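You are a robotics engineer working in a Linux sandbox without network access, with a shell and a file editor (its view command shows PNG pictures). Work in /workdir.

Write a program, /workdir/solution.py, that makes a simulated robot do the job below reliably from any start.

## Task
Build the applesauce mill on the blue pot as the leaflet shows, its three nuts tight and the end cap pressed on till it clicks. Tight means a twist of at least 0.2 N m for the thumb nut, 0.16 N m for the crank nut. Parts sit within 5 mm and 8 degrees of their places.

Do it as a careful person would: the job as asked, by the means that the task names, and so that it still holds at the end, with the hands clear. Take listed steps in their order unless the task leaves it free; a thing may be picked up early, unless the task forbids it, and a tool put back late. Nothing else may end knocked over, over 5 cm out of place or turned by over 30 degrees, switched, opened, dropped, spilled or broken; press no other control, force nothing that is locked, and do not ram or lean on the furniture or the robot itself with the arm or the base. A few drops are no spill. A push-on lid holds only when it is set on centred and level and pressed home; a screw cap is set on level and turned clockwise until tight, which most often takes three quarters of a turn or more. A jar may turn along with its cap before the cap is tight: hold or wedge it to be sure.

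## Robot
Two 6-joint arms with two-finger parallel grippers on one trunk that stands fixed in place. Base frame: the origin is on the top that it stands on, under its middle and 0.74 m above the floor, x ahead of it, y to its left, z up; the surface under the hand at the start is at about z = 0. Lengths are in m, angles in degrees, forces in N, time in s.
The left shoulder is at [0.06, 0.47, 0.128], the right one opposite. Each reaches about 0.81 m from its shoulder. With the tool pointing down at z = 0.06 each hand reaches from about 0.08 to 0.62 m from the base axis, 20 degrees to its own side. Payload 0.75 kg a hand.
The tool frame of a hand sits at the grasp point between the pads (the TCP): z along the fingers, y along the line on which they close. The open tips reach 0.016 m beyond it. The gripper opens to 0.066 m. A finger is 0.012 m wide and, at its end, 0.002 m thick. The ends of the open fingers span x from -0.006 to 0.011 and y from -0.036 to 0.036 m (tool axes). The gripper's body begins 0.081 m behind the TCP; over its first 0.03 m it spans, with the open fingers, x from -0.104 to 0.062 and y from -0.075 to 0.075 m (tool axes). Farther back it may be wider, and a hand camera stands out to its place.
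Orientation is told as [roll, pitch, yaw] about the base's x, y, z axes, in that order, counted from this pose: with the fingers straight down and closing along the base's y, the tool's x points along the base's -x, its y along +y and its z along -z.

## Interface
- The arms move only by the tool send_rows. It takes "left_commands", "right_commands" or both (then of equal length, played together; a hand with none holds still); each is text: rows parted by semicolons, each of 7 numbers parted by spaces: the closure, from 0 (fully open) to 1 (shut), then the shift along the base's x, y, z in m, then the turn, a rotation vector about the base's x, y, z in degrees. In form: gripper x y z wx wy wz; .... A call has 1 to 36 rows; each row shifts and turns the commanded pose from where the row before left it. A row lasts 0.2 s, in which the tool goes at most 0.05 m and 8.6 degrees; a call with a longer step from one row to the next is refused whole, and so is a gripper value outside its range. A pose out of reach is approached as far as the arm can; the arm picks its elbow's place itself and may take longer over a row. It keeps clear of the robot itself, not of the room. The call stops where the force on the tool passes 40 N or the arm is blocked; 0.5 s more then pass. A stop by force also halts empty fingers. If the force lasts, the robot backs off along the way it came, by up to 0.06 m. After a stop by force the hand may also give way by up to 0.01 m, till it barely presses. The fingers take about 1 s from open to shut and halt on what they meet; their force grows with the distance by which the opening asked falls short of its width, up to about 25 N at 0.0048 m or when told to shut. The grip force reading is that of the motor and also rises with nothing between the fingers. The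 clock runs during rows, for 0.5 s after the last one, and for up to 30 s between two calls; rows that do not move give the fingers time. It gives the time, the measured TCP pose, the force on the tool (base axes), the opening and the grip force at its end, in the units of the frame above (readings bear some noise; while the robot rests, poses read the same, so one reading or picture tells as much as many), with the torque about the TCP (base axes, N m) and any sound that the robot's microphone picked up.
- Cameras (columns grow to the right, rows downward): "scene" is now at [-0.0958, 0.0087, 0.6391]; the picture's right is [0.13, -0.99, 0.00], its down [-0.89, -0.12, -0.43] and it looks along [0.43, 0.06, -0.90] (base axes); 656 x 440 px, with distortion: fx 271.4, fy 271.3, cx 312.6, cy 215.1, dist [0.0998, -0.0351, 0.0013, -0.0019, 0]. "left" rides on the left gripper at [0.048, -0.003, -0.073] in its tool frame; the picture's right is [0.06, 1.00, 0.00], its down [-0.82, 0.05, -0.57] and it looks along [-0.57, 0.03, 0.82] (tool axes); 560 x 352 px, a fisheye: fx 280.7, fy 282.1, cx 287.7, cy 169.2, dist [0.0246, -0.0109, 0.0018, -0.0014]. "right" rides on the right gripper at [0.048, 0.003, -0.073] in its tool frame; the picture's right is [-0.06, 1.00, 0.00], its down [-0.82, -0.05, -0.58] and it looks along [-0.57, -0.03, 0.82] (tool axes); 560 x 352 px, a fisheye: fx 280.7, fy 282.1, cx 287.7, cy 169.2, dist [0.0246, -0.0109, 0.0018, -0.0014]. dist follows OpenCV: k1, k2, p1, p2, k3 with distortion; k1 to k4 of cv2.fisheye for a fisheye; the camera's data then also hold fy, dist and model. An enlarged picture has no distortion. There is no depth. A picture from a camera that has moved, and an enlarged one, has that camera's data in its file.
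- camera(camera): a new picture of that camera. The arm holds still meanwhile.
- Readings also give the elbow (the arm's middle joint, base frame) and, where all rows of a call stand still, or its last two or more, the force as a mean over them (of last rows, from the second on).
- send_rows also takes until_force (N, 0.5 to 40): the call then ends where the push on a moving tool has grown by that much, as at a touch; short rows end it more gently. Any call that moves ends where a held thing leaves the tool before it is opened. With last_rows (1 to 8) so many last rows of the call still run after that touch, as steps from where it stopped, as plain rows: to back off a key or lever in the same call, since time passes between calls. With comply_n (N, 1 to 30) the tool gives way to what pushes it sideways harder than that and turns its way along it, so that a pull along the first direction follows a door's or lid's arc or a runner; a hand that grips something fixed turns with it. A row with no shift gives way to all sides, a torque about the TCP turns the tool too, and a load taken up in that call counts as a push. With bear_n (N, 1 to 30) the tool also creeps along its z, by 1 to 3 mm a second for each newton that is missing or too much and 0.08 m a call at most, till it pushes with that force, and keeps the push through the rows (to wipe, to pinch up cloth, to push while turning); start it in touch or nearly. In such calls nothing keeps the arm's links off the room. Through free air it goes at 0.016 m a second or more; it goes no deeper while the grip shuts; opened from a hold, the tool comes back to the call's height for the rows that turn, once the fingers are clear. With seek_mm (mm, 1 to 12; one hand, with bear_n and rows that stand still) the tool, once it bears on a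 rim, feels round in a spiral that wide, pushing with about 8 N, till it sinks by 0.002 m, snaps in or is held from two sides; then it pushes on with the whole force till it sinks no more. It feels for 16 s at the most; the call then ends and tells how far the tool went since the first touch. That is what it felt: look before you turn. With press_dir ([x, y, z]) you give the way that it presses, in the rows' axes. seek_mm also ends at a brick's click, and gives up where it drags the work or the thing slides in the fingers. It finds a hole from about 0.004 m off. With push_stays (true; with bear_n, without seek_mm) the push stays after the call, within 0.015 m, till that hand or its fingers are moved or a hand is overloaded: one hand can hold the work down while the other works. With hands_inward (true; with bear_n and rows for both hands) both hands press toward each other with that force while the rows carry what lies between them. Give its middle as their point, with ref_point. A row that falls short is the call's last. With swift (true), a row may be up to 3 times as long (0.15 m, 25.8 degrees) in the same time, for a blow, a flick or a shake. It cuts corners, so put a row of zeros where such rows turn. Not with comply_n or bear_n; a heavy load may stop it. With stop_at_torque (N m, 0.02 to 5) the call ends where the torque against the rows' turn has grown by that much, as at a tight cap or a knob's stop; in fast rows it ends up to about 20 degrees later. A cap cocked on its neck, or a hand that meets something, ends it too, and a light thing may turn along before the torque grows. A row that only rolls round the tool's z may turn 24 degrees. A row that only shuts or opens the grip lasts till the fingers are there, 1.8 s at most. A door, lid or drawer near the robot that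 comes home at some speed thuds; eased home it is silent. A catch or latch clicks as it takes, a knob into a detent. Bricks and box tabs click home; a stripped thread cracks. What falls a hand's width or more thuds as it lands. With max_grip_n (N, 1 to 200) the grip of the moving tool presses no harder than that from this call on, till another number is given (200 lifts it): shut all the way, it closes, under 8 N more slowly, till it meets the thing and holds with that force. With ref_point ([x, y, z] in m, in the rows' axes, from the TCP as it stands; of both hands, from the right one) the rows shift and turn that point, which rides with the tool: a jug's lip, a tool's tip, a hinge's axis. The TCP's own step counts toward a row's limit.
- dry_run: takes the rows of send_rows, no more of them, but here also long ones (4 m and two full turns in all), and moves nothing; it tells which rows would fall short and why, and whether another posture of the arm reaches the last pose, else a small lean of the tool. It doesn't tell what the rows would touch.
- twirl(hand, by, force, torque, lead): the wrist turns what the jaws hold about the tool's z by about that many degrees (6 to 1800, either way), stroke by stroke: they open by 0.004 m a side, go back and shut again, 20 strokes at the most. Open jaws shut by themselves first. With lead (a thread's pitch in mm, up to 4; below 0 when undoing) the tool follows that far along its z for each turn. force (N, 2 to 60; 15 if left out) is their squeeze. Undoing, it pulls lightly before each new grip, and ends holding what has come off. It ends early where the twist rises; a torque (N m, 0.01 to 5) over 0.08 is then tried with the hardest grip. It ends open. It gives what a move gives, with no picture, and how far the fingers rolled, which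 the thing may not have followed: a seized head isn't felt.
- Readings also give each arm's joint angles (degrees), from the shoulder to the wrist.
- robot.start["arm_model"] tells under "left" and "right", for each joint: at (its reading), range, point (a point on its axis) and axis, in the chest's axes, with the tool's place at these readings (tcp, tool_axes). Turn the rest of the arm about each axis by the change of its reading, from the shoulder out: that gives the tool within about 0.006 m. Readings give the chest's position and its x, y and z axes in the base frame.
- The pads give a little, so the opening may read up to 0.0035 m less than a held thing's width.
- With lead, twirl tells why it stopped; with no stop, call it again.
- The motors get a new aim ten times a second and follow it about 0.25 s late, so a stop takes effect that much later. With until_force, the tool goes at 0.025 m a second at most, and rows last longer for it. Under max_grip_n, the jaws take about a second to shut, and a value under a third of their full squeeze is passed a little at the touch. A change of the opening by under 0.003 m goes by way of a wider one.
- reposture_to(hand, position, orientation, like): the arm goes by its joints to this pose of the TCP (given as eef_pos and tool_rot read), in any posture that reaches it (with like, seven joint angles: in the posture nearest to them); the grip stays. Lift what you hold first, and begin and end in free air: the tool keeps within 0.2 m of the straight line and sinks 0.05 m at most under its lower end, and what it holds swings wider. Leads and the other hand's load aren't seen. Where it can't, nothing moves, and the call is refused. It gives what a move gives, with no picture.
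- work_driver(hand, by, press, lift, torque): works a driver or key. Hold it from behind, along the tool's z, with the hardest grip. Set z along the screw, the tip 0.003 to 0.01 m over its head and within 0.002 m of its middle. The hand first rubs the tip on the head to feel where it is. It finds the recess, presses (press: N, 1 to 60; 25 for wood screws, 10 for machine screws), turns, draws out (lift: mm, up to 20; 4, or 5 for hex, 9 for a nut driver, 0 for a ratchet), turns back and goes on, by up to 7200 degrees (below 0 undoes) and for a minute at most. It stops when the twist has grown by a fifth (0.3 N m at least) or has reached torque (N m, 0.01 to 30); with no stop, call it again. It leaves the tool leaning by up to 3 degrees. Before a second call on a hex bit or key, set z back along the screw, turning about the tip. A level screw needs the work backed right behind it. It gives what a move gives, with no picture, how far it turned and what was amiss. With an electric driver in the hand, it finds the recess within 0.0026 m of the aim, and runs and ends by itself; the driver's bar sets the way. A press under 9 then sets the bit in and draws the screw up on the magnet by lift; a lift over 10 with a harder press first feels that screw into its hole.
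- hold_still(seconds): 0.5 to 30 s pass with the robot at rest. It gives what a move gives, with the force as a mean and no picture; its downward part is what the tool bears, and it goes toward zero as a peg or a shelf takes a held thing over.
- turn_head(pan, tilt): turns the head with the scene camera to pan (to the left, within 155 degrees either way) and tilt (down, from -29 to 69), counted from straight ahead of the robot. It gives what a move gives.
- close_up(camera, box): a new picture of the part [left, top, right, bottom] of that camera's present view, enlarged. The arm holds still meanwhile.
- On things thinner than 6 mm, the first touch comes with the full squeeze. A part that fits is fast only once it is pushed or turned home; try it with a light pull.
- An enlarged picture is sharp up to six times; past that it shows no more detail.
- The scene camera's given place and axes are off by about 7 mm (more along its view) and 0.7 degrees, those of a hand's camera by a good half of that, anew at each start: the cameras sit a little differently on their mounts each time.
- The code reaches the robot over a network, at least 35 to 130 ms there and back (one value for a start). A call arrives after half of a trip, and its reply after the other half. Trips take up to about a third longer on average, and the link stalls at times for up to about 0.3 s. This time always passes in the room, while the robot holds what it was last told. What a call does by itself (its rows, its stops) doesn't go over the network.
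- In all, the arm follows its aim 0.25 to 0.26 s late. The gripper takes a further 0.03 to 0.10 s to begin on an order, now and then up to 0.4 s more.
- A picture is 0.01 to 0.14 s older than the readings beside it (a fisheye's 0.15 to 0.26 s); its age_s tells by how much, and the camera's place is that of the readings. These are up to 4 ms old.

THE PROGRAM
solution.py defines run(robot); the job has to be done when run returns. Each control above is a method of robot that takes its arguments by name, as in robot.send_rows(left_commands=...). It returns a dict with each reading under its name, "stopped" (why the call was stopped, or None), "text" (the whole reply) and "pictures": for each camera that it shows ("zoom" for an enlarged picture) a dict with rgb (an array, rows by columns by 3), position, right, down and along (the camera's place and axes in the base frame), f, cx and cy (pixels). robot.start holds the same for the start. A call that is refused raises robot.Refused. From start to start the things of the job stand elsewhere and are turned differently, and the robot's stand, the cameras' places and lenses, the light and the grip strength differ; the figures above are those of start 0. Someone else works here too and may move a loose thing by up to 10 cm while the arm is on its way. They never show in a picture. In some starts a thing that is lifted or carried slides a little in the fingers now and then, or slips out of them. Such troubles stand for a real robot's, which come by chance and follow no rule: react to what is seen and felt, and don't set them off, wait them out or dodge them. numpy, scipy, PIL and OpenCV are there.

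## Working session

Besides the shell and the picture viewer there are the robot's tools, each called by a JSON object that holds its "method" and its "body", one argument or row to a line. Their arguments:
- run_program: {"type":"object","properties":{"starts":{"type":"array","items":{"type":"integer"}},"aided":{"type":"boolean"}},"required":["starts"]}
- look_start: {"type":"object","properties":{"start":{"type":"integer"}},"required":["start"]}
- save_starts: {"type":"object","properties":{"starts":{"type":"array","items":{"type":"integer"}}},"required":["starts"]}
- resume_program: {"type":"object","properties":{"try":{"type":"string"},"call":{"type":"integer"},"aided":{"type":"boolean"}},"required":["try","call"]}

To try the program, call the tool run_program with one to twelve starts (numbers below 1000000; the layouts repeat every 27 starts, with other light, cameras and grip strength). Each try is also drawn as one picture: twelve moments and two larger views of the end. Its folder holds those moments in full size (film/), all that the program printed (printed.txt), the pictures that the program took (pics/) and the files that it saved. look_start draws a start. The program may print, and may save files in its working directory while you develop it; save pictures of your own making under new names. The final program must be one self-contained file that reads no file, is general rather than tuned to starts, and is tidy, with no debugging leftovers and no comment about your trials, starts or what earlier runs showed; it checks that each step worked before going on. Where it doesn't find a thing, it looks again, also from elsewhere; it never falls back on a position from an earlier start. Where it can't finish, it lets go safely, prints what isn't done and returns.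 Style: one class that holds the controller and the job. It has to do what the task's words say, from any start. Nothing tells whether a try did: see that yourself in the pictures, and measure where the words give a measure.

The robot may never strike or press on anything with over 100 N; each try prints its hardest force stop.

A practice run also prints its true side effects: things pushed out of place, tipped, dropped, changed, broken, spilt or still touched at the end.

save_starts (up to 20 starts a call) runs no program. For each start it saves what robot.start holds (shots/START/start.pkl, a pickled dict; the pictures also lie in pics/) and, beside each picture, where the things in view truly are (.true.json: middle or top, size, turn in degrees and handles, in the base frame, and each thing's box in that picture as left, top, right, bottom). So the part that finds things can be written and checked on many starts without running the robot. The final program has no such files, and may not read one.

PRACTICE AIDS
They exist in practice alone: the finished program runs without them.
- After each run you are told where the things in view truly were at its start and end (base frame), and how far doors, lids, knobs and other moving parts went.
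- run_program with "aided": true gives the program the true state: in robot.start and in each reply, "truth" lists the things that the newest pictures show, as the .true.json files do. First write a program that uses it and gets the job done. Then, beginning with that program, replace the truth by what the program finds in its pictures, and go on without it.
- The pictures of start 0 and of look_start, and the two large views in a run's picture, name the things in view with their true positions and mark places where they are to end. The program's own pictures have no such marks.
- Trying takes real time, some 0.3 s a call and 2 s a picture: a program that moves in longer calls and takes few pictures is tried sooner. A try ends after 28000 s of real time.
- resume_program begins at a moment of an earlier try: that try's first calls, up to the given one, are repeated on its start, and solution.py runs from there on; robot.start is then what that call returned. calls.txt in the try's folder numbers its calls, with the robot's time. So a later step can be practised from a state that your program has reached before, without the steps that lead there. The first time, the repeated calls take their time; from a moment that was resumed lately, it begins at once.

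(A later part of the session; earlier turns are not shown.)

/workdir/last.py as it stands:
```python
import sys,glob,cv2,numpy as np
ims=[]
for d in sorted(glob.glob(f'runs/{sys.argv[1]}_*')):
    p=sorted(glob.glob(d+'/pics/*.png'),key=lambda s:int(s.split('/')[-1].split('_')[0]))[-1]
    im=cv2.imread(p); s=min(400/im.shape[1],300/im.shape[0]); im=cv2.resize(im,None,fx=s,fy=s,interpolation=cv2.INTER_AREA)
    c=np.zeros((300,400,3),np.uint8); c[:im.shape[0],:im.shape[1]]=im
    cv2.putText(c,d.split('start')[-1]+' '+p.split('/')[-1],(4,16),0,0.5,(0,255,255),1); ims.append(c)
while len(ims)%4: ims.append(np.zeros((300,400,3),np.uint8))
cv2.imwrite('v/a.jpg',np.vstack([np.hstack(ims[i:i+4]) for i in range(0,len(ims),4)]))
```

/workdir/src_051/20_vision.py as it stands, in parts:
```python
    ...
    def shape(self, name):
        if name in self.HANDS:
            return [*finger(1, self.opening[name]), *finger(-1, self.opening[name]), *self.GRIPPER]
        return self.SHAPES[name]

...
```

{"method": "run_program", "body": {
  "starts": [402,403,404,405,406,407,408,409,410,419,425,427]
}}

```text
start 402: the program ran to its end; ended at 1631 s after 1072 calls; force stops 0; side effects: none; picture: runs/051_start402/film.png
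truly, at the start (base frame, m): enamel pot middle [0.15, 0.086, 0.04], turned -88.0 degrees; pot collar middle [0.222, -0.134, 0.009], turned -82.0 degrees; mill bowl middle [0.349, 0.4, 0.051], turned -1.0 degrees; sieve disc middle [0.095, 0.28, 0.011], turned -40.0 degrees; spindle middle [0.386, -0.336, 0.06], turned -82.0 degrees; sweep paddle middle [0.055, -0.235, 0.02], turned -167.0 degrees; spring middle [0.467, -0.035, 0.012], turned 146.0 degrees; thrust washer middle [0.436, 0.073, 0.004], turned -99.0 degrees; bridge bar middle [0.403, -0.068, 0.005], turned -98.0 degrees; bearing bush middle [0.296, 0.254, 0.009], turned -150.0 degrees; crank middle [0.354, 0.08, 0.025], turned -21.0 degrees; wooden grip middle [0.575, -0.247, 0.016], turned 151.0 degrees; thumb nut middle [0.201, 0.389, 0.007], turned -70.0 degrees; thumb nut middle [0.352, 0.213, 0.007], turned -96.0 degrees; crank nut middle [0.412, -0.247, 0.008], turned -137.0 degrees; end cap middle [0.502, -0.172, 0.008], turned -175.0 degrees
truly, at the end (base frame, m): enamel pot middle [0.151, 0.085, 0.04], turned -88.0 degrees; pot collar middle [0.151, 0.084, 0.083], turned -51.0 degrees; mill bowl middle [0.152, 0.083, 0.125], turned 94.0 degrees; sieve disc middle [0.152, 0.081, 0.089], turned 84.0 degrees; spindle middle [0.152, 0.082, 0.139], turned -92.0 degrees; sweep paddle middle [0.152, 0.081, 0.102], turned 89.0 degrees; spring middle [0.152, 0.081, 0.134], turned 90.0 degrees; thrust washer middle [0.153, 0.082, 0.149], turned 118.0 degrees; bridge bar middle [0.152, 0.082, 0.158], turned 94.0 degrees; bearing bush middle [0.152, 0.083, 0.163], turned 37.0 degrees; crank middle [0.153, 0.115, 0.196], turned 90.0 degrees; wooden grip middle [0.152, 0.144, 0.195], turned 170.0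 degrees; thumb nut middle [0.146, 0.172, 0.17], turned -48.0 degrees; thumb nut middle [0.158, -0.007, 0.17], turned -119.0 degrees; crank nut middle [0.153, 0.084, 0.19], turned 117.0 degrees; end cap middle [0.153, 0.146, 0.219], turned 140.0 degrees
Setback: the collar is not where it was.
The mill is built.

start 403: the program ran to its end; ended at 1626 s after 1081 calls; force stops 0; side effects: none; picture: runs/051_start403/film.png
truly, at the start (base frame, m): enamel pot middle [0.312, 0.062, 0.04], turned -173.0 degrees; pot collar middle [0.315, -0.142, 0.009], turned -89.0 degrees; mill bowl middle [0.475, 0.416, 0.051], turned -162.0 degrees; sieve disc middle [0.065, 0.157, 0.011], turned 66.0 degrees; spindle middle [0.442, -0.362, 0.06], turned -64.0 degrees; sweep paddle middle [0.259, -0.326, 0.02], turned -37.0 degrees; spring middle [0.36, -0.352, 0.012], turned 135.0 degrees; thrust washer middle [0.199, 0.443, 0.004], turned 89.0 degrees; bridge bar middle [0.477, -0.136, 0.005], turned -84.0 degrees; bearing bush middle [0.174, 0.332, 0.009], turned -96.0 degrees; crank middle [0.472, 0.096, 0.025], turned 91.0 degrees; wooden grip middle [0.542, -0.259, 0.016], turned 5.0 degrees; thumb nut middle [0.168, 0.256, 0.007], turned 153.0 degrees; thumb nut middle [0.309, 0.4, 0.007], turned -124.0 degrees; crank nut middle [0.629, -0.223, 0.008], turned -78.0 degrees; end cap middle [0.152, -0.105, 0.008], turned -85.0 degrees
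truly, at the end (base frame, m): enamel pot middle [0.312, 0.062, 0.04], turned -173.0 degrees; pot collar middle [0.314, 0.062, 0.083], turned -45.0 degrees; mill bowl middle [0.314, 0.063, 0.125], turned -171.0 degrees; sieve disc middle [0.316, 0.064, 0.089], turned 63.0 degrees; spindle middle [0.314, 0.064, 0.139], turned 102.0 degrees; sweep paddle middle [0.316, 0.064, 0.102], turned -170.0 degrees; spring middle [0.315, 0.063, 0.134], turned 7.0 degrees; thrust washer middle [0.314, 0.063, 0.149], turned 138.0 degrees; bridge bar middle [0.314, 0.064, 0.158], turned 10.0 degrees; bearing bush middle [0.314, 0.063, 0.163], turned -68.0 degrees; crank middle [0.281, 0.057, 0.195], turned -170.0 degrees; wooden grip middle [0.251, 0.051, 0.194], turned 80.0 degrees; thumb nut middle [0.226, 0.049, 0.17], turned 52.0 degrees; thumb nut middle [0.403, 0.078, 0.17], turned 170.0 degrees; crank nut middle [0.312, 0.063, 0.19], turned 175.0 degrees; end cap middle [0.251, 0.051, 0.218], turned -76.0 degrees
Setback: the right arm was stopped: stopped in row 7 (right hand): the held thing left the tool; the commanded pose is now the measured one.
The mill is built.

start 404: the program ran to its end; ended at 1635 s after 1072 calls; force stops 0; side effects: none; picture: runs/051_start404/film.png
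truly, at the start (base frame, m): enamel pot middle [0.38, 0.069, 0.04], turned 20.0 degrees; pot collar middle [0.227, -0.148, 0.009], turned -91.0 degrees; mill bowl middle [0.434, 0.365, 0.051], turned -88.0 degrees; sieve disc middle [0.127, 0.254, 0.011], turned 82.0 degrees; spindle middle [0.391, -0.319, 0.06], turned -61.0 degrees; sweep paddle middle [0.256, -0.321, 0.02], turned -101.0 degrees; spring middle [0.495, -0.325, 0.012], turned 80.0 degrees; thrust washer middle [0.396, 0.214, 0.004], turned 138.0 degrees; bridge bar middle [0.446, -0.16, 0.005], turned -90.0 degrees; bearing bush middle [0.165, 0.111, 0.009], turned -89.0 degrees; crank middle [0.506, -0.123, 0.025], turned -88.0 degrees; wooden grip middle [0.498, -0.202, 0.016], turned 81.0 degrees; thumb nut middle [0.238, 0.38, 0.007], turned -92.0 degrees; thumb nut middle [0.289, 0.379, 0.007], turned 20.0 degrees; crank nut middle [0.511, -0.253, 0.008], turned -127.0 degrees; end cap middle [0.491, -0.43, 0.008], turned 113.0 degrees
truly, at the end (base frame, m): enamel pot middle [0.38, 0.069, 0.04], turned 20.0 degrees; pot collar middle [0.382, 0.069, 0.083], turned -163.0 degrees; mill bowl middle [0.383, 0.069, 0.125], turned -157.0 degrees; sieve disc middle [0.385, 0.07, 0.089], turned 95.0 degrees; spindle middle [0.383, 0.069, 0.139], turned 21.0 degrees; sweep paddle middle [0.385, 0.069, 0.102], turned 21.0 degrees; thrust washer middle [0.383, 0.069, 0.149], turned -148.0 degrees; bridge bar middle [0.383, 0.069, 0.158], turned 23.0 degrees; bearing bush middle [0.382, 0.068, 0.163], turned -100.0 degrees; crank middle [0.353, 0.054, 0.195], turned -154.0 degrees; wooden grip middle [0.326, 0.041, 0.194], turned 151.0 degrees; thumb nut middle [0.467, 0.103, 0.17], turned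 174.0 degrees; thumb nut middle [0.3, 0.034, 0.17], turned -59.0 degrees; crank nut middle [0.381, 0.068, 0.19], turned -112.0 degrees; end cap middle [0.324, 0.04, 0.217], turned 154.0 degrees; shipping label middle [0.333, 0.635, 0.075], turned -90.0 degrees
Setback: the bar is not where it was.
The mill is built.

start 405: the program ran to its end; ended at 1526 s after 1027 calls; force stops 0; side effects: none; picture: runs/051_start405/film.png
truly, at the start (base frame, m): enamel pot middle [0.288, 0.088, 0.04], turned -85.0 degrees; pot collar middle [0.254, -0.149, 0.009], turned -99.0 degrees; mill bowl middle [0.393, 0.345, 0.051], turned -90.0 degrees; sieve disc middle [0.119, 0.228, 0.011], turned -102.0 degrees; spindle middle [0.499, -0.271, 0.06], turned -70.0 degrees; sweep paddle middle [0.22, -0.306, 0.02], turned 174.0 degrees; spring middle [0.376, -0.388, 0.012], turned -32.0 degrees; thrust washer middle [0.446, 0.136, 0.004], turned 20.0 degrees; bridge bar middle [0.404, -0.179, 0.005], turned -94.0 degrees; bearing bush middle [0.259, 0.26, 0.009], turned -37.0 degrees; crank middle [0.551, -0.185, 0.025], turned -1.0 degrees; wooden grip middle [0.097, -0.111, 0.016], turned -53.0 degrees; thumb nut middle [0.272, 0.418, 0.007], turned 120.0 degrees; thumb nut middle [0.449, 0.072, 0.007], turned 147.0 degrees; crank nut middle [0.444, -0.431, 0.008], turned 45.0 degrees; end cap middle [0.339, -0.321, 0.008], turned 94.0 degrees
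truly, at the end (base frame, m): enamel pot middle [0.288, 0.087, 0.04], turned -85.0 degrees; pot collar middle [0.29, 0.086, 0.083], turned -138.0 degrees; mill bowl middle [0.291, 0.085, 0.125], turned -83.0 degrees; sieve disc middle [0.291, 0.083, 0.089], turned -17.0 degrees; sweep paddle middle [0.292, 0.084, 0.102], turned 91.0 degrees; spring middle [0.292, 0.085, 0.134], turned -134.0 degrees; thrust washer middle [0.291, 0.086, 0.149], turned 95.0 degrees; bridge bar middle [0.291, 0.086, 0.158], turned -83.0 degrees; bearing bush middle [0.292, 0.086, 0.163], turned -157.0 degrees; crank middle [0.29, 0.119, 0.195], turned 94.0 degrees; wooden grip middle [0.288, 0.149, 0.194], turned -20.0 degrees; thumb nut middle [0.279, 0.174, 0.17], turned 143.0 degrees; thumb nut middle [0.302, -0.005, 0.17], turned -127.0 degrees; crank nut middle [0.292, 0.088, 0.19], turned -144.0 degrees; end cap middle [0.288, 0.151, 0.218], turned -177.0 degrees; shipping label middle [0.283, 0.635, 0.075], turned -90.0 degrees
Setback: the cap is not where it was.
The mill is built.

start 406: the program ran to its end; ended at 1604 s after 1076 calls; force stops 0; side effects: none; picture: runs/051_start406/film.png
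truly, at the start (base frame, m): enamel pot middle [0.291, 0.126, 0.04], turned -89.0 degrees; pot collar middle [0.272, -0.102, 0.009], turned -94.0 degrees; mill bowl middle [0.381, 0.364, 0.051], turned -90.0 degrees; sieve disc middle [0.227, 0.315, 0.011], turned -79.0 degrees; spindle middle [0.417, -0.282, 0.06], turned -100.0 degrees; sweep paddle middle [0.232, -0.271, 0.02], turned 121.0 degrees; spring middle [0.354, -0.226, 0.012], turned 2.0 degrees; thrust washer middle [0.101, 0.342, 0.004], turned -151.0 degrees; bridge bar middle [0.558, -0.174, 0.005], turned 0.0 degrees; bearing bush middle [0.191, 0.402, 0.009], turned 162.0 degrees; crank middle [0.465, -0.109, 0.025], turned 0.0 degrees; wooden grip middle [0.047, -0.192, 0.016], turned 3.0 degrees; thumb nut middle [0.09, 0.147, 0.007], turned -8.0 degrees; crank nut middle [0.434, -0.373, 0.008], turned -68.0 degrees; end cap middle [0.108, -0.077, 0.008], turned -160.0 degrees; freezer block middle [0.338, -0.48, 0.017], turned -90.0 degrees
truly, at the end (base frame, m): enamel pot middle [0.292, 0.126, 0.04], turned -89.0 degrees; pot collar middle [0.293, 0.125, 0.083], turned -48.0 degrees; mill bowl middle [0.294, 0.124, 0.125], turned -90.0 degrees; sieve disc middle [0.294, 0.123, 0.089], turned -50.0 degrees; spindle middle [0.295, 0.124, 0.139], turned -89.0 degrees; sweep paddle middle [0.295, 0.123, 0.102], turned 89.0 degrees; spring middle [0.296, 0.124, 0.134], turned 36.0 degrees; thrust washer middle [0.295, 0.125, 0.149], turned -146.0 degrees; bridge bar middle [0.295, 0.124, 0.158], turned -89.0 degrees; bearing bush middle [0.295, 0.125, 0.163], turned 13.0 degrees; crank middle [0.296, 0.158, 0.196], turned 90.0 degrees; wooden grip middle [0.296, 0.188, 0.194], turned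 30.0 degrees; thumb nut middle [0.294, 0.214, 0.17], turned 26.0 degrees; thumb nut middle [0.295, 0.034, 0.17], turned -123.0 degrees; crank nut middle [0.296, 0.127, 0.19], turned -108.0 degrees; end cap middle [0.296, 0.189, 0.218], turned -127.0 degrees
The mill is built.

start 407: the program ran to its end; ended at 1619 s after 1052 calls; force stops 0; side effects: none; picture: runs/051_start407/film.png
truly, at the start (base frame, m): enamel pot middle [0.38, 0.096, 0.04], turned 178.0 degrees; pot collar middle [0.26, -0.112, 0.009], turned -92.0 degrees; mill bowl middle [0.366, 0.452, 0.051], turned -94.0 degrees; sieve disc middle [0.153, 0.111, 0.011], turned -131.0 degrees; spindle middle [0.442, -0.285, 0.06], turned -106.0 degrees; sweep paddle middle [0.151, -0.282, 0.02], turned 129.0 degrees; spring middle [0.616, -0.292, 0.012], turned -98.0 degrees; thrust washer middle [0.15, 0.261, 0.004], turned -175.0 degrees; bridge bar middle [0.403, -0.116, 0.005], turned -89.0 degrees; bearing bush middle [0.233, 0.439, 0.009], turned 28.0 degrees; crank middle [0.459, -0.072, 0.025], turned -92.0 degrees; wooden grip middle [0.464, -0.176, 0.016], turned 34.0 degrees; thumb nut middle [0.385, 0.302, 0.007], turned -40.0 degrees; thumb nut middle [0.217, 0.232, 0.007], turned -61.0 degrees; crank nut middle [0.62, -0.216, 0.008], turned -20.0 degrees; end cap middle [0.344, -0.307, 0.008], turned -106.0 degrees
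truly, at the end (base frame, m): enamel pot middle [0.38, 0.096, 0.04], turned 178.0 degrees; pot collar middle [0.382, 0.096, 0.083], turned -22.0 degrees; mill bowl middle [0.382, 0.096, 0.125], turned -180.0 degrees; sieve disc middle [0.384, 0.096, 0.089], turned -144.0 degrees; spindle middle [0.382, 0.096, 0.139], turned 0.0 degrees; sweep paddle middle [0.383, 0.096, 0.102], turned 179.0 degrees; thrust washer middle [0.381, 0.095, 0.149], turned 170.0 degrees; bridge bar middle [0.382, 0.096, 0.158], turned 0.0 degrees; bearing bush middle [0.381, 0.096, 0.163], turned -123.0 degrees; crank middle [0.348, 0.096, 0.195], turned 180.0 degrees; wooden grip middle [0.318, 0.096, 0.193], turned 83.0 degrees; thumb nut middle [0.472, 0.096, 0.17], turned -100.0 degrees; thumb nut middle [0.292, 0.095, 0.17], turned -119.0 degrees; crank nut middle [0.379, 0.096, 0.19], turned 36.0 degrees; end cap middle [0.316, 0.096, 0.217], turned 14.0 degrees; shipping label middle [0.333, 0.685, 0.075], turned -90.0 degrees
The mill is built.

start 408: the program ran to its end; ended at 1713 s after 1180 calls; force stops 0; side effects: none; picture: runs/051_start408/film.png
truly, at the start (base frame, m): enamel pot middle [0.273, 0.091, 0.04], turned -4.0 degrees; pot collar middle [0.225, -0.13, 0.009], turned -105.0 degrees; mill bowl middle [0.393, 0.345, 0.051], turned -90.0 degrees; sieve disc middle [0.236, 0.275, 0.011], turned -84.0 degrees; spindle middle [0.425, -0.322, 0.06], turned -77.0 degrees; sweep paddle middle [0.116, -0.337, 0.02], turned 101.0 degrees; spring middle [0.423, -0.427, 0.012], turned -89.0 degrees; thrust washer middle [0.169, 0.375, 0.004], turned 0.0 degrees; bridge bar middle [0.377, -0.13, 0.005], turned -95.0 degrees; bearing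 bush middle [0.099, 0.137, 0.009], turned 104.0 degrees; crank middle [0.458, -0.115, 0.025], turned -87.0 degrees; wooden grip middle [0.212, -0.274, 0.016], turned 78.0 degrees; thumb nut middle [0.263, 0.421, 0.007], turned 151.0 degrees; thumb nut middle [0.232, 0.364, 0.007], turned 172.0 degrees; crank nut middle [0.496, -0.223, 0.008], turned -119.0 degrees; end cap middle [0.417, -0.386, 0.008], turned -46.0 degrees
truly, at the end (base frame, m): enamel pot middle [0.274, 0.09, 0.04], turned -5.0 degrees; pot collar middle [0.275, 0.09, 0.083], turned -61.0 degrees; mill bowl middle [0.275, 0.091, 0.125], turned 176.0 degrees; sieve disc middle [0.277, 0.091, 0.089], turned -150.0 degrees; spindle middle [0.275, 0.091, 0.139], turned -4.0 degrees; sweep paddle middle [0.276, 0.09, 0.102], turned 175.0 degrees; spring middle [0.276, 0.091, 0.134], turned -27.0 degrees; thrust washer middle [0.275, 0.091, 0.149], turned 23.0 degrees; bridge bar middle [0.275, 0.091, 0.158], turned -4.0 degrees; bearing bush middle [0.274, 0.091, 0.163], turned 54.0 degrees; crank middle [0.242, 0.093, 0.196], turned 175.0 degrees; wooden grip middle [0.213, 0.096, 0.194], turned 136.0 degrees; thumb nut middle [0.185, 0.098, 0.17], turned -3.0 degrees; thumb nut middle [0.365, 0.085, 0.17], turned 50.0 degrees; crank nut middle [0.273, 0.091, 0.19], turned -18.0 degrees; end cap middle [0.211, 0.096, 0.218], turned -22.0 degrees
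Setback: the spring is not where it was.
The mill is built.

start 409: the program ran to its end; ended at 646 s after 515 calls; force stops 0; side effects: none; picture: runs/051_start409/film.png
truly, at the start (base frame, m): enamel pot middle [0.294, 0.085, 0.04], turned -90.0 degrees; pot collar middle [0.275, -0.144, 0.009], turned -85.0 degrees; mill bowl middle [0.393, 0.345, 0.051], turned -90.0 degrees; sieve disc middle [0.229, 0.301, 0.011], turned 153.0 degrees; spindle middle [0.382, -0.337, 0.06], turned -66.0 degrees; sweep paddle middle [0.27, -0.323, 0.02], turned -8.0 degrees; spring middle [0.514, -0.321, 0.012], turned 120.0 degrees; thrust washer middle [0.25, 0.451, 0.004], turned -41.0 degrees; bridge bar middle [0.413, -0.168, 0.005], turned -90.0 degrees; bearing bush middle [0.026, 0.285, 0.009], turned 13.0 degrees; crank middle [0.421, -0.003, 0.025], turned 105.0 degrees; wooden grip middle [0.03, -0.128, 0.016], turned 145.0 degrees; thumb nut middle [0.122, 0.02, 0.007], turned 129.0 degrees; thumb nut middle [0.415, 0.198, 0.007], turned 109.0 degrees; crank nut middle [0.534, -0.196, 0.008], turned -43.0 degrees; end cap middle [0.127, -0.161, 0.008], turned -127.0 degrees
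truly, at the end (base frame, m): enamel pot middle [0.294, 0.085, 0.04], turned -90.0 degrees; pot collar middle [0.294, 0.084, 0.083], turned -128.0 degrees; mill bowl middle [0.293, 0.085, 0.125], turned -148.0 degrees; sieve disc middle [0.293, 0.087, 0.089], turned 141.0 degrees; spindle middle [0.292, 0.085, 0.139], turned -28.0 degrees; sweep paddle middle [0.292, 0.086, 0.102], turned -28.0 degrees; spring middle [0.293, 0.086, 0.134], turned -126.0 degrees; thrust washer middle [0.292, 0.084, 0.149], turned -93.0 degrees; bridge bar middle [0.429, -0.171, 0.016], turned -70.0 degrees; bearing bush middle [0.026, 0.285, 0.009], turned 13.0 degrees; crank middle [0.421, -0.003, 0.025], turned 105.0 degrees; wooden grip middle [0.03, -0.128, 0.016], turned 145.0 degrees; thumb nut middle [0.122, 0.02, 0.007], turned 129.0 degrees; thumb nut middle [0.415, 0.198, 0.007], turned 109.0 degrees; crank nut middle [0.534, -0.196, 0.008], turned -43.0 degrees; end cap middle [0.127, -0.161, 0.008], turned -127.0 degrees
Setback: the right arm was stopped: stopped in row 10 (right hand): the held thing left the tool; the commanded pose is now the measured one.
Setback: the bar is not where it was.
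Setback: the bar is not where it was.
Setback: the bar is not where it was.
Setback: the bar is not where it was.
Setback: the bar is not where it was.
Not done: fit the bar; fit the first thumb nut; tighten the first thumb nut; fit the second thumb nut; tighten the second thumb nut; line the bar up with the pot's handles; fit the bush; fit the crank; fit the crank nut; tighten the crank nut; keep the bar in line with the pot's handles; line the crank up with the bar; fit the grip; fit the cap; press the cap on; leave the crank in line with the bar.

start 410: the program ran to its end; ended at 1614 s after 1056 calls; force stops 0; side effects: none; picture: runs/051_start410/film.png
truly, at the start (base frame, m): enamel pot middle [0.3, 0.083, 0.04], turned -81.0 degrees; pot collar middle [0.33, -0.142, 0.009], turned -88.0 degrees; mill bowl middle [0.444, 0.359, 0.051], turned -91.0 degrees; sieve disc middle [0.28, 0.481, 0.011], turned -119.0 degrees; spindle middle [0.498, -0.325, 0.06], turned -90.0 degrees; sweep paddle middle [0.089, -0.194, 0.02], turned -81.0 degrees; spring middle [0.208, -0.203, 0.012], turned 125.0 degrees; thrust washer middle [0.072, 0.262, 0.004], turned 158.0 degrees; bridge bar middle [0.478, -0.157, 0.005], turned -93.0 degrees; bearing bush middle [0.144, 0.161, 0.009], turned 136.0 degrees; crank middle [0.459, 0.043, 0.025], turned -175.0 degrees; wooden grip middle [0.68, -0.174, 0.016], turned -70.0 degrees; thumb nut middle [0.123, 0.293, 0.007], turned -131.0 degrees; thumb nut middle [0.258, 0.27, 0.007], turned 119.0 degrees; crank nut middle [0.621, -0.24, 0.008], turned 23.0 degrees; end cap middle [0.353, -0.281, 0.008], turned 65.0 degrees
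truly, at the end (base frame, m): enamel pot middle [0.301, 0.084, 0.04], turned -82.0 degrees; pot collar middle [0.303, 0.083, 0.083], turned -8.0 degrees; mill bowl middle [0.302, 0.081, 0.125], turned -82.0 degrees; sieve disc middle [0.303, 0.079, 0.089], turned -127.0 degrees; spindle middle [0.302, 0.08, 0.139], turned 93.0 degrees; sweep paddle middle [0.302, 0.08, 0.102], turned 89.0 degrees; spring middle [0.302, 0.079, 0.134], turned -37.0 degrees; thrust washer middle [0.302, 0.08, 0.149], turned 13.0 degrees; bridge bar middle [0.302, 0.08, 0.158], turned 98.0 degrees; bearing bush middle [0.302, 0.081, 0.163], turned 109.0 degrees; crank middle [0.295, 0.112, 0.196], turned 99.0 degrees; wooden grip middle [0.29, 0.142, 0.195], turned 46.0 degrees; thumb nut middle [0.289, 0.17, 0.17], turned -46.0 degrees; thumb nut middle [0.316, -0.008, 0.17], turned -64.0 degrees; crank nut middle [0.301, 0.082, 0.19], turned 134.0 degrees; end cap middle [0.29, 0.142, 0.219], turned 150.0 degrees
Setback: the right arm was stopped: stopped in row 7 (right hand): the held thing left the tool; the commanded pose is now the measured one.
Setback: the second thumb nut is not where it was.
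The mill is built.

start 419: the program ran to its end; ended at 1705 s after 1263 calls; force stops 0; side effects: none; picture: runs/051_start419/film.png
truly, at the start (base frame, m): enamel pot middle [0.348, 0.075, 0.04], turned -90.0 degrees; pot collar middle [0.324, -0.134, 0.009], turned -88.0 degrees; mill bowl middle [0.401, 0.381, 0.051], turned -86.0 degrees; sieve disc middle [0.197, 0.19, 0.011], turned -76.0 degrees; spindle middle [0.374, -0.288, 0.06], turned -90.0 degrees; sweep paddle middle [0.145, -0.287, 0.02], turned -176.0 degrees; spring middle [0.476, -0.35, 0.012], turned 16.0 degrees; thrust washer middle [0.097, 0.366, 0.004], turned 161.0 degrees; bridge bar middle [0.452, -0.166, 0.005], turned -94.0 degrees; bearing bush middle [0.261, 0.37, 0.009], turned -97.0 degrees; crank middle [0.511, -0.094, 0.025], turned -95.0 degrees; wooden grip middle [0.541, -0.323, 0.016], turned 140.0 degrees; thumb nut middle [0.252, 0.309, 0.007], turned -20.0 degrees; thumb nut middle [0.368, 0.241, 0.007], turned 163.0 degrees; crank nut middle [0.577, -0.192, 0.008], turned 62.0 degrees; end cap middle [0.43, -0.33, 0.008], turned -66.0 degrees
truly, at the end (base frame, m): enamel pot middle [0.348, 0.075, 0.04], turned -90.0 degrees; pot collar middle [0.35, 0.074, 0.083], turned -15.0 degrees; mill bowl middle [0.351, 0.073, 0.125], turned -90.0 degrees; sieve disc middle [0.352, 0.071, 0.089], turned 18.0 degrees; sweep paddle middle [0.352, 0.072, 0.102], turned 83.0 degrees; spring middle [0.352, 0.072, 0.134], turned -31.0 degrees; bridge bar middle [0.352, 0.073, 0.158], turned 90.0 degrees; bearing bush middle [0.352, 0.074, 0.163], turned 59.0 degrees; crank middle [0.352, 0.107, 0.195], turned 90.0 degrees; wooden grip middle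 [0.351, 0.137, 0.194], turned -141.0 degrees; thumb nut middle [0.352, -0.017, 0.17], turned -70.0 degrees; thumb nut middle [0.351, 0.163, 0.17], turned 104.0 degrees; crank nut middle [0.352, 0.076, 0.19], turned 20.0 degrees; end cap middle [0.352, 0.138, 0.217], turned 55.0 degrees; shipping label middle [0.333, 0.635, 0.075], turned -90.0 degrees; red pop mould middle [0.278, -0.566, 0.032], turned -86.0 degrees
Setback: the left arm was stopped: stopped in row 9 (left hand): the held thing left the tool; the commanded pose is now the measured one.
Setback: the second thumb nut is not where it was.
The mill is built.

start 425: the program ran to its end; ended at 1632 s after 1052 calls; force stops 0; side effects: none; picture: runs/051_start425/film.png
truly, at the start (base frame, m): enamel pot middle [0.377, 0.072, 0.04], turned 92.0 degrees; pot collar middle [0.177, -0.111, 0.009], turned -74.0 degrees; mill bowl middle [0.378, 0.342, 0.051], turned 88.0 degrees; sieve disc middle [0.139, 0.067, 0.011], turned 94.0 degrees; spindle middle [0.584, -0.244, 0.06], turned -96.0 degrees; sweep paddle middle [0.146, -0.318, 0.02], turned -36.0 degrees; spring middle [0.435, -0.404, 0.012], turned -114.0 degrees; thrust washer middle [0.166, 0.197, 0.004], turned 61.0 degrees; bridge bar middle [0.387, -0.193, 0.005], turned -88.0 degrees; bearing bush middle [0.209, 0.37, 0.009], turned 138.0 degrees; crank middle [0.45, -0.106, 0.025], turned -93.0 degrees; wooden grip middle [0.313, -0.382, 0.016], turned -115.0 degrees; thumb nut middle [0.088, 0.234, 0.007], turned 144.0 degrees; thumb nut middle [0.233, 0.192, 0.007], turned -53.0 degrees; crank nut middle [0.46, -0.343, 0.008], turned 142.0 degrees; end cap middle [0.363, -0.367, 0.008], turned -116.0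 degrees
truly, at the end (base frame, m): enamel pot middle [0.377, 0.072, 0.04], turned 92.0 degrees; pot collar middle [0.379, 0.073, 0.083], turned -70.0 degrees; mill bowl middle [0.38, 0.075, 0.125], turned 91.0 degrees; sieve disc middle [0.38, 0.073, 0.089], turned 168.0 degrees; sweep paddle middle [0.38, 0.073, 0.102], turned 89.0 degrees; spring middle [0.381, 0.074, 0.134], turned -2.0 degrees; thrust washer middle [0.38, 0.075, 0.149], turned 79.0 degrees; bridge bar middle [0.38, 0.074, 0.158], turned 92.0 degrees; bearing bush middle [0.38, 0.075, 0.163], turned -122.0 degrees; crank middle [0.38, 0.107, 0.196], turned 89.0 degrees; wooden grip middle [0.38, 0.136, 0.195], turned -101.0 degrees; thumb nut middle [0.378, 0.164, 0.17], turned -88.0 degrees; thumb nut middle [0.382, -0.015, 0.17], turned 115.0 degrees; crank nut middle [0.379, 0.076, 0.19], turned -122.0 degrees; end cap middle [0.381, 0.138, 0.219], turned 49.0 degrees; shipping label middle [0.283, 0.635, 0.075], turned -90.0 degrees
The mill is built.

start 427: the program ran to its end; ended at 1655 s after 1254 calls; force stops 0; side effects: none; picture: runs/051_start427/film.png
truly, at the start (base frame, m): enamel pot middle [0.338, 0.159, 0.04], turned -96.0 degrees; pot collar middle [0.313, -0.082, 0.009], turned -95.0 degrees; mill bowl middle [0.421, 0.418, 0.051], turned -94.0 degrees; sieve disc middle [0.264, 0.392, 0.011], turned 89.0 degrees; spindle middle [0.488, -0.323, 0.06], turned -98.0 degrees; sweep paddle middle [0.345, -0.282, 0.02], turned -115.0 degrees; spring middle [0.497, -0.175, 0.012], turned 22.0 degrees; thrust washer middle [0.192, 0.51, 0.004], turned 32.0 degrees; bridge bar middle [0.442, -0.11, 0.005], turned -89.0 degrees; bearing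 bush middle [0.283, 0.52, 0.009], turned -163.0 degrees; crank middle [0.487, 0.23, 0.025], turned -49.0 degrees; wooden grip middle [0.217, -0.22, 0.016], turned -134.0 degrees; thumb nut middle [0.035, 0.327, 0.007], turned -96.0 degrees; thumb nut middle [0.193, 0.296, 0.007], turned 146.0 degrees; crank nut middle [0.567, -0.258, 0.008], turned 55.0 degrees; end cap middle [0.451, 0.042, 0.008], turned -92.0 degrees
truly, at the end (base frame, m): enamel pot middle [0.338, 0.16, 0.04], turned -96.0 degrees; pot collar middle [0.34, 0.16, 0.083], turned -36.0 degrees; mill bowl middle [0.341, 0.159, 0.125], turned -97.0 degrees; sieve disc middle [0.341, 0.158, 0.089], turned 103.0 degrees; spindle middle [0.341, 0.159, 0.139], turned -6.0 degrees; sweep paddle middle [0.341, 0.158, 0.102], turned -99.0 degrees; spring middle [0.341, 0.159, 0.134], turned 31.0 degrees; thrust washer middle [0.34, 0.159, 0.149], turned -74.0 degrees; bridge bar middle [0.341, 0.159, 0.158], turned 84.0 degrees; bearing bush middle [0.34, 0.159, 0.163], turned -17.0 degrees; crank middle [0.344, 0.192, 0.196], turned 84.0 degrees; wooden grip middle [0.347, 0.222, 0.195], turned -83.0 degrees; thumb nut middle [0.331, 0.07, 0.17], turned -85.0 degrees; thumb nut middle [0.351, 0.249, 0.17], turned -129.0 degrees; crank nut middle [0.34, 0.161, 0.19], turned 32.0 degrees; end cap middle [0.347, 0.223, 0.219], turned -111.0 degrees
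Setback: the spring is not where it was.
Setback: the left arm was stopped: stopped in row 13 (left hand): the held thing left the tool; the commanded pose is now the measured one.
Setback: the crank does not turn.
The mill is built.
```

```bash
cd /workdir; for s in 403 409 410 419 427; do echo $s; grep hold_still runs/051_start$s/calls.txt | tr '\n' ';'; echo; done; cat around.py pk.py stash.sh; ls runs/051_start409/pics | tr '\n' ' ' | tail -c 1800
```

```text
403
326 491.9 s hold_still;
409
350 503.0 s hold_still;376 527.3 s hold_still;406 552.9 s hold_still;437 577.9 s hold_still;466 602.2 s hold_still;500 631.4 s hold_still;
410
46 61.7 s hold_still;529 802.0 s hold_still;
419
371 449.3 s hold_still;677 812.9 s hold_still;
427
252 361.3 s hold_still;411 578.1 s hold_still;1018 1305.3 s hold_still;
import sys,glob,cv2,numpy as np
# around.py RUN CALL before after : pictures taken round a call of an unaided run
d='runs/'+sys.argv[1]; call=int(sys.argv[2]); b,a=int(sys.argv[3]),int(sys.argv[4])
calls=[l.split() for l in open(d+'/calls.txt')]
z=[c for c in calls if c[-1]=='close_up']
ps=sorted(glob.glob(d+'/pics/*zoom.png'),key=lambda s:int(s.split('/')[-1].split('_')[0]))
print(len(z),len(ps))
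k=sum(int(c[0])<call for c in z); ims=[]
for c,p in list(zip(z,ps))[max(0,k-b):k+a]:
    im=cv2.imread(p); s=min(320/im.shape[1],320/im.shape[0]); im=cv2.resize(im,None,fx=s,fy=s,interpolation=cv2.INTER_AREA)
    t=np.zeros((320,320,3),np.uint8); t[:im.shape[0],:im.shape[1]]=im
    cv2.putText(t,' '.join(c[:3]),(4,16),0,0.5,(0,255,255),1); ims.append(t)
while len(ims)%5: ims.append(np.zeros((320,320,3),np.uint8))
cv2.imwrite('v/a.jpg',np.vstack([np.hstack(ims[i:i+5]) for i in range(0,len(ims),5)]))
import sys,glob,cv2,numpy as np
# pk.py RUN size call... : the close-ups of these calls
d='runs/'+sys.argv[1]; S=int(sys.argv[2]); want=list(map(int,sys.argv[3:]))
calls=[l.split() for l in open(d+'/calls.txt')]
z=[c for c in calls if c[-1]=='close_up']
ps=sorted(glob.glob(d+'/pics/*zoom.png'),key=lambda s:int(s.split('/')[-1].split('_')[0])); ims=[]
for c,p in zip(z,ps):
    if int(c[0]) in want:
        im=cv2.imread(p); s=min(S/im.shape[1],S/im.shape[0]); im=cv2.resize(im,None,fx=s,fy=s,interpolation=cv2.INTER_AREA)
        t=np.zeros((S,S,3),np.uint8); t[:im.shape[0],:im.shape[1]]=im
        cv2.putText(t,' '.join(c[:3]),(4,16),0,0.5,(0,255,255),1); ims.append(t)
n=1600//S
while len(ims)%n: ims.append(np.zeros((S,S,3),np.uint8))
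cv2.imwrite('v/a.jpg',np.vstack([np.hstack(ims[i:i+n]) for i in range(0,len(ims),n)]))
#!/bin/sh
# moves the bulky folders of all runs out of /workdir
for d in /workdir/runs/*/; do for s in st ov pics; do
  if [ -d $d$s ] && [ ! -L $d$s ]; then t=/tmp/big/$(basename $d); mkdir -p $t; mv $d$s $t/; ln -s $t/$s $d$s; fi
done; done
json 467_zoom.png 468_zoom.json 468_zoom.png 469_zoom.json 469_zoom.png 470_zoom.json 470_zoom.png 471_zoom.json 471_zoom.png 472_zoom.json 472_zoom.png 473_zoom.json 473_zoom.png 474_zoom.json 474_zoom.png 475_zoom.json 475_zoom.png 476_zoom.json 476_zoom.png 477_zoom.json 477_zoom.png 480_zoom.json 480_zoom.png 481_zoom.json 481_zoom.png 489_zoom.json 489_zoom.png 490_zoom.json 490_zoom.png 491_zoom.json 491_zoom.png 492_zoom.json 492_zoom.png 493_zoom.json 493_zoom.png 494_zoom.json 494_zoom.png 495_zoom.json 495_zoom.png 496_zoom.json 496_zoom.png 497_zoom.json 497_zoom.png 498_zoom.json 498_zoom.png 499_zoom.json 499_zoom.png 500_zoom.json 500_zoom.png 501_zoom.json 501_zoom.png 502_zoom.json 502_zoom.png 503_zoom.json 503_zoom.png 504_zoom.json 504_zoom.png 505_zoom.json 505_zoom.png 506_zoom.json 506_zoom.png 507_zoom.json 507_zoom.png 509_zoom.json 509_zoom.png 510_zoom.json 510_zoom.png 519_zoom.json 519_zoom.png 520_zoom.json 520_zoom.png 521_zoom.json 521_zoom.png 522_zoom.json 522_zoom.png 523_zoom.json 523_zoom.png 524_zoom.json 524_zoom.png 525_zoom.json 525_zoom.png 526_zoom.json 526_zoom.png 527_zoom.json 527_zoom.png 528_zoom.json 528_zoom.png 529_zoom.json 529_zoom.png 530_zoom.json 530_zoom.png 531_zoom.json 531_zoom.png 532_zoom.json 532_zoom.png 533_zoom.json 533_zoom.png 534_zoom.json 534_zoom.png 535_zoom.json 535_zoom.png 536_zoom.json 536_zoom.png 537_zoom.json 537_zoom.png 538_zoom.json 538_zoom.png 539_zoom.json 539_zoom.png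 540_zoom.json 540_zoom.png 541_zoom.json 541_zoom.png 544_zoom.json 544_zoom.png 545_zoom.json 545_zoom.png 555_zoom.json 555_zoom.png 556_zoom.json 556_zoom.png 557_zoom.json 557_zoom.png 558_zoom.json 558_zoom.png 559_zoom.json 559_zoom.png 560_zoom.json 560_zoom.png 561_zoom.json 561_zoom.png 562_zoom.json 562_zoom.png 
```

View /workdir/runs/051_start409/film.png

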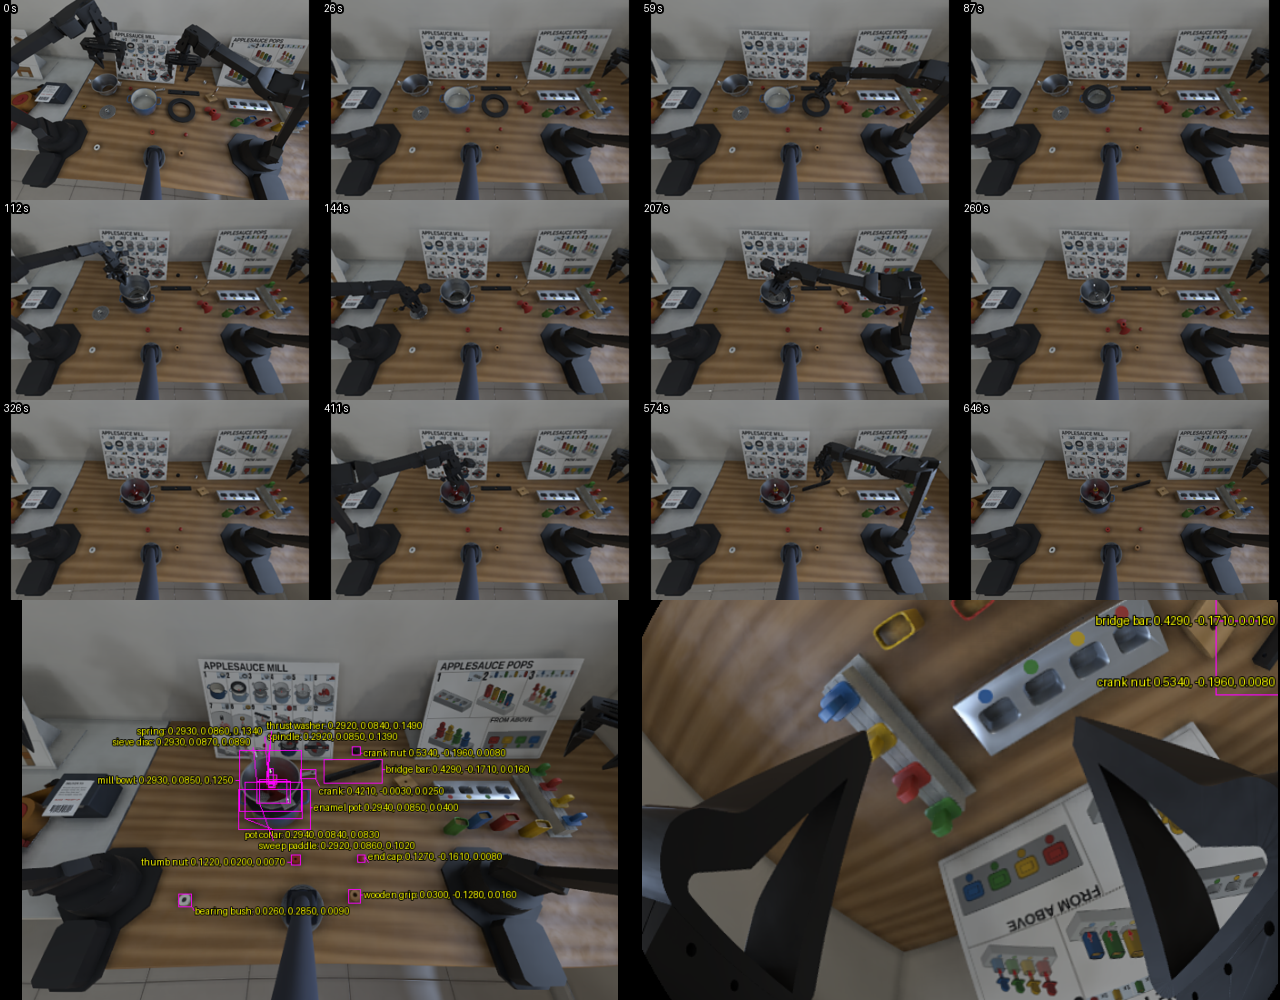

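```bash
cd /workdir; grep -n close_up runs/051_start409/calls.txt | awk -F: '$1>335 && $1<410{printf "%s ",$1}'; python pk.py 051_start409 400 339 341 347 348 366 367 374 375
```

```text
336 338 340 348 357 358 359 360 361 362 363 364 365 366 367 368 369 370 371 372 374 375 383 384 385 386 387 388 389 390 391 392 393 394 395 396 397 398 399 400 401 402 404 405 
```

View /workdir/v/a.jpg

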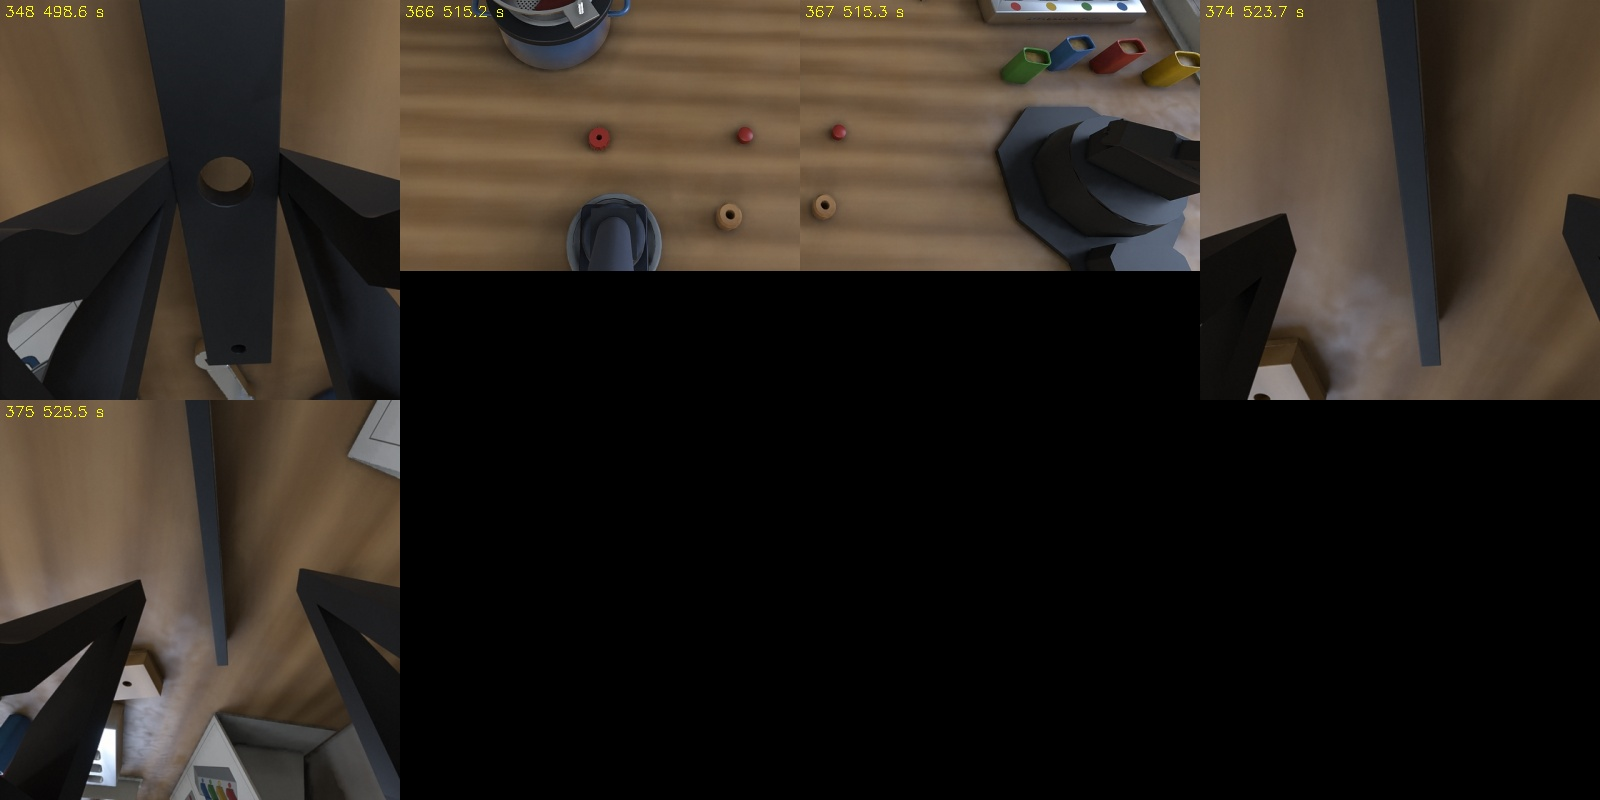

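```bash
cd /workdir; python - <<'EOF'
import glob,cv2,numpy as np
ims=[]
for d in sorted(glob.glob('runs/051_*')):
    f=sorted(glob.glob(d+'/film/*'))
    im=cv2.imread(d+'/film.png')[600:,:640]
    fs=[x for x in f if x.endswith(('.png','.jpg'))]
    if d.endswith('402'): print(fs)
    im=cv2.imread(fs[11]); h,w=im.shape[:2]
    c=cv2.resize(im[int(h*.22):int(h*.72),int(w*.27):int(w*.60)],(400,400),interpolation=cv2.INTER_CUBIC)
    cv2.putText(c,d[-3:],(4,16),0,0.6,(0,255,255),1); ims.append(c)
cv2.imwrite('v/b.jpg',np.vstack([np.hstack(ims[i:i+4]) for i in range(0,12,4)]))
EOF
python around.py 051_start427 1018 22 0; cp v/a.jpg v/c.jpg; python last.py 051
```

```text
['runs/051_start402/film/00_0s.png', 'runs/051_start402/film/01_46s.png', 'runs/051_start402/film/02_91s.png', 'runs/051_start402/film/03_161s.png', 'runs/051_start402/film/04_241s.png', 'runs/051_start402/film/05_389s.png', 'runs/051_start402/film/06_544s.png', 'runs/051_start402/film/07_796s.png', 'runs/051_start402/film/08_930s.png', 'runs/051_start402/film/09_1146s.png', 'runs/051_start402/film/10_1343s.png', 'runs/051_start402/film/11_1631s.png']
301 301
```

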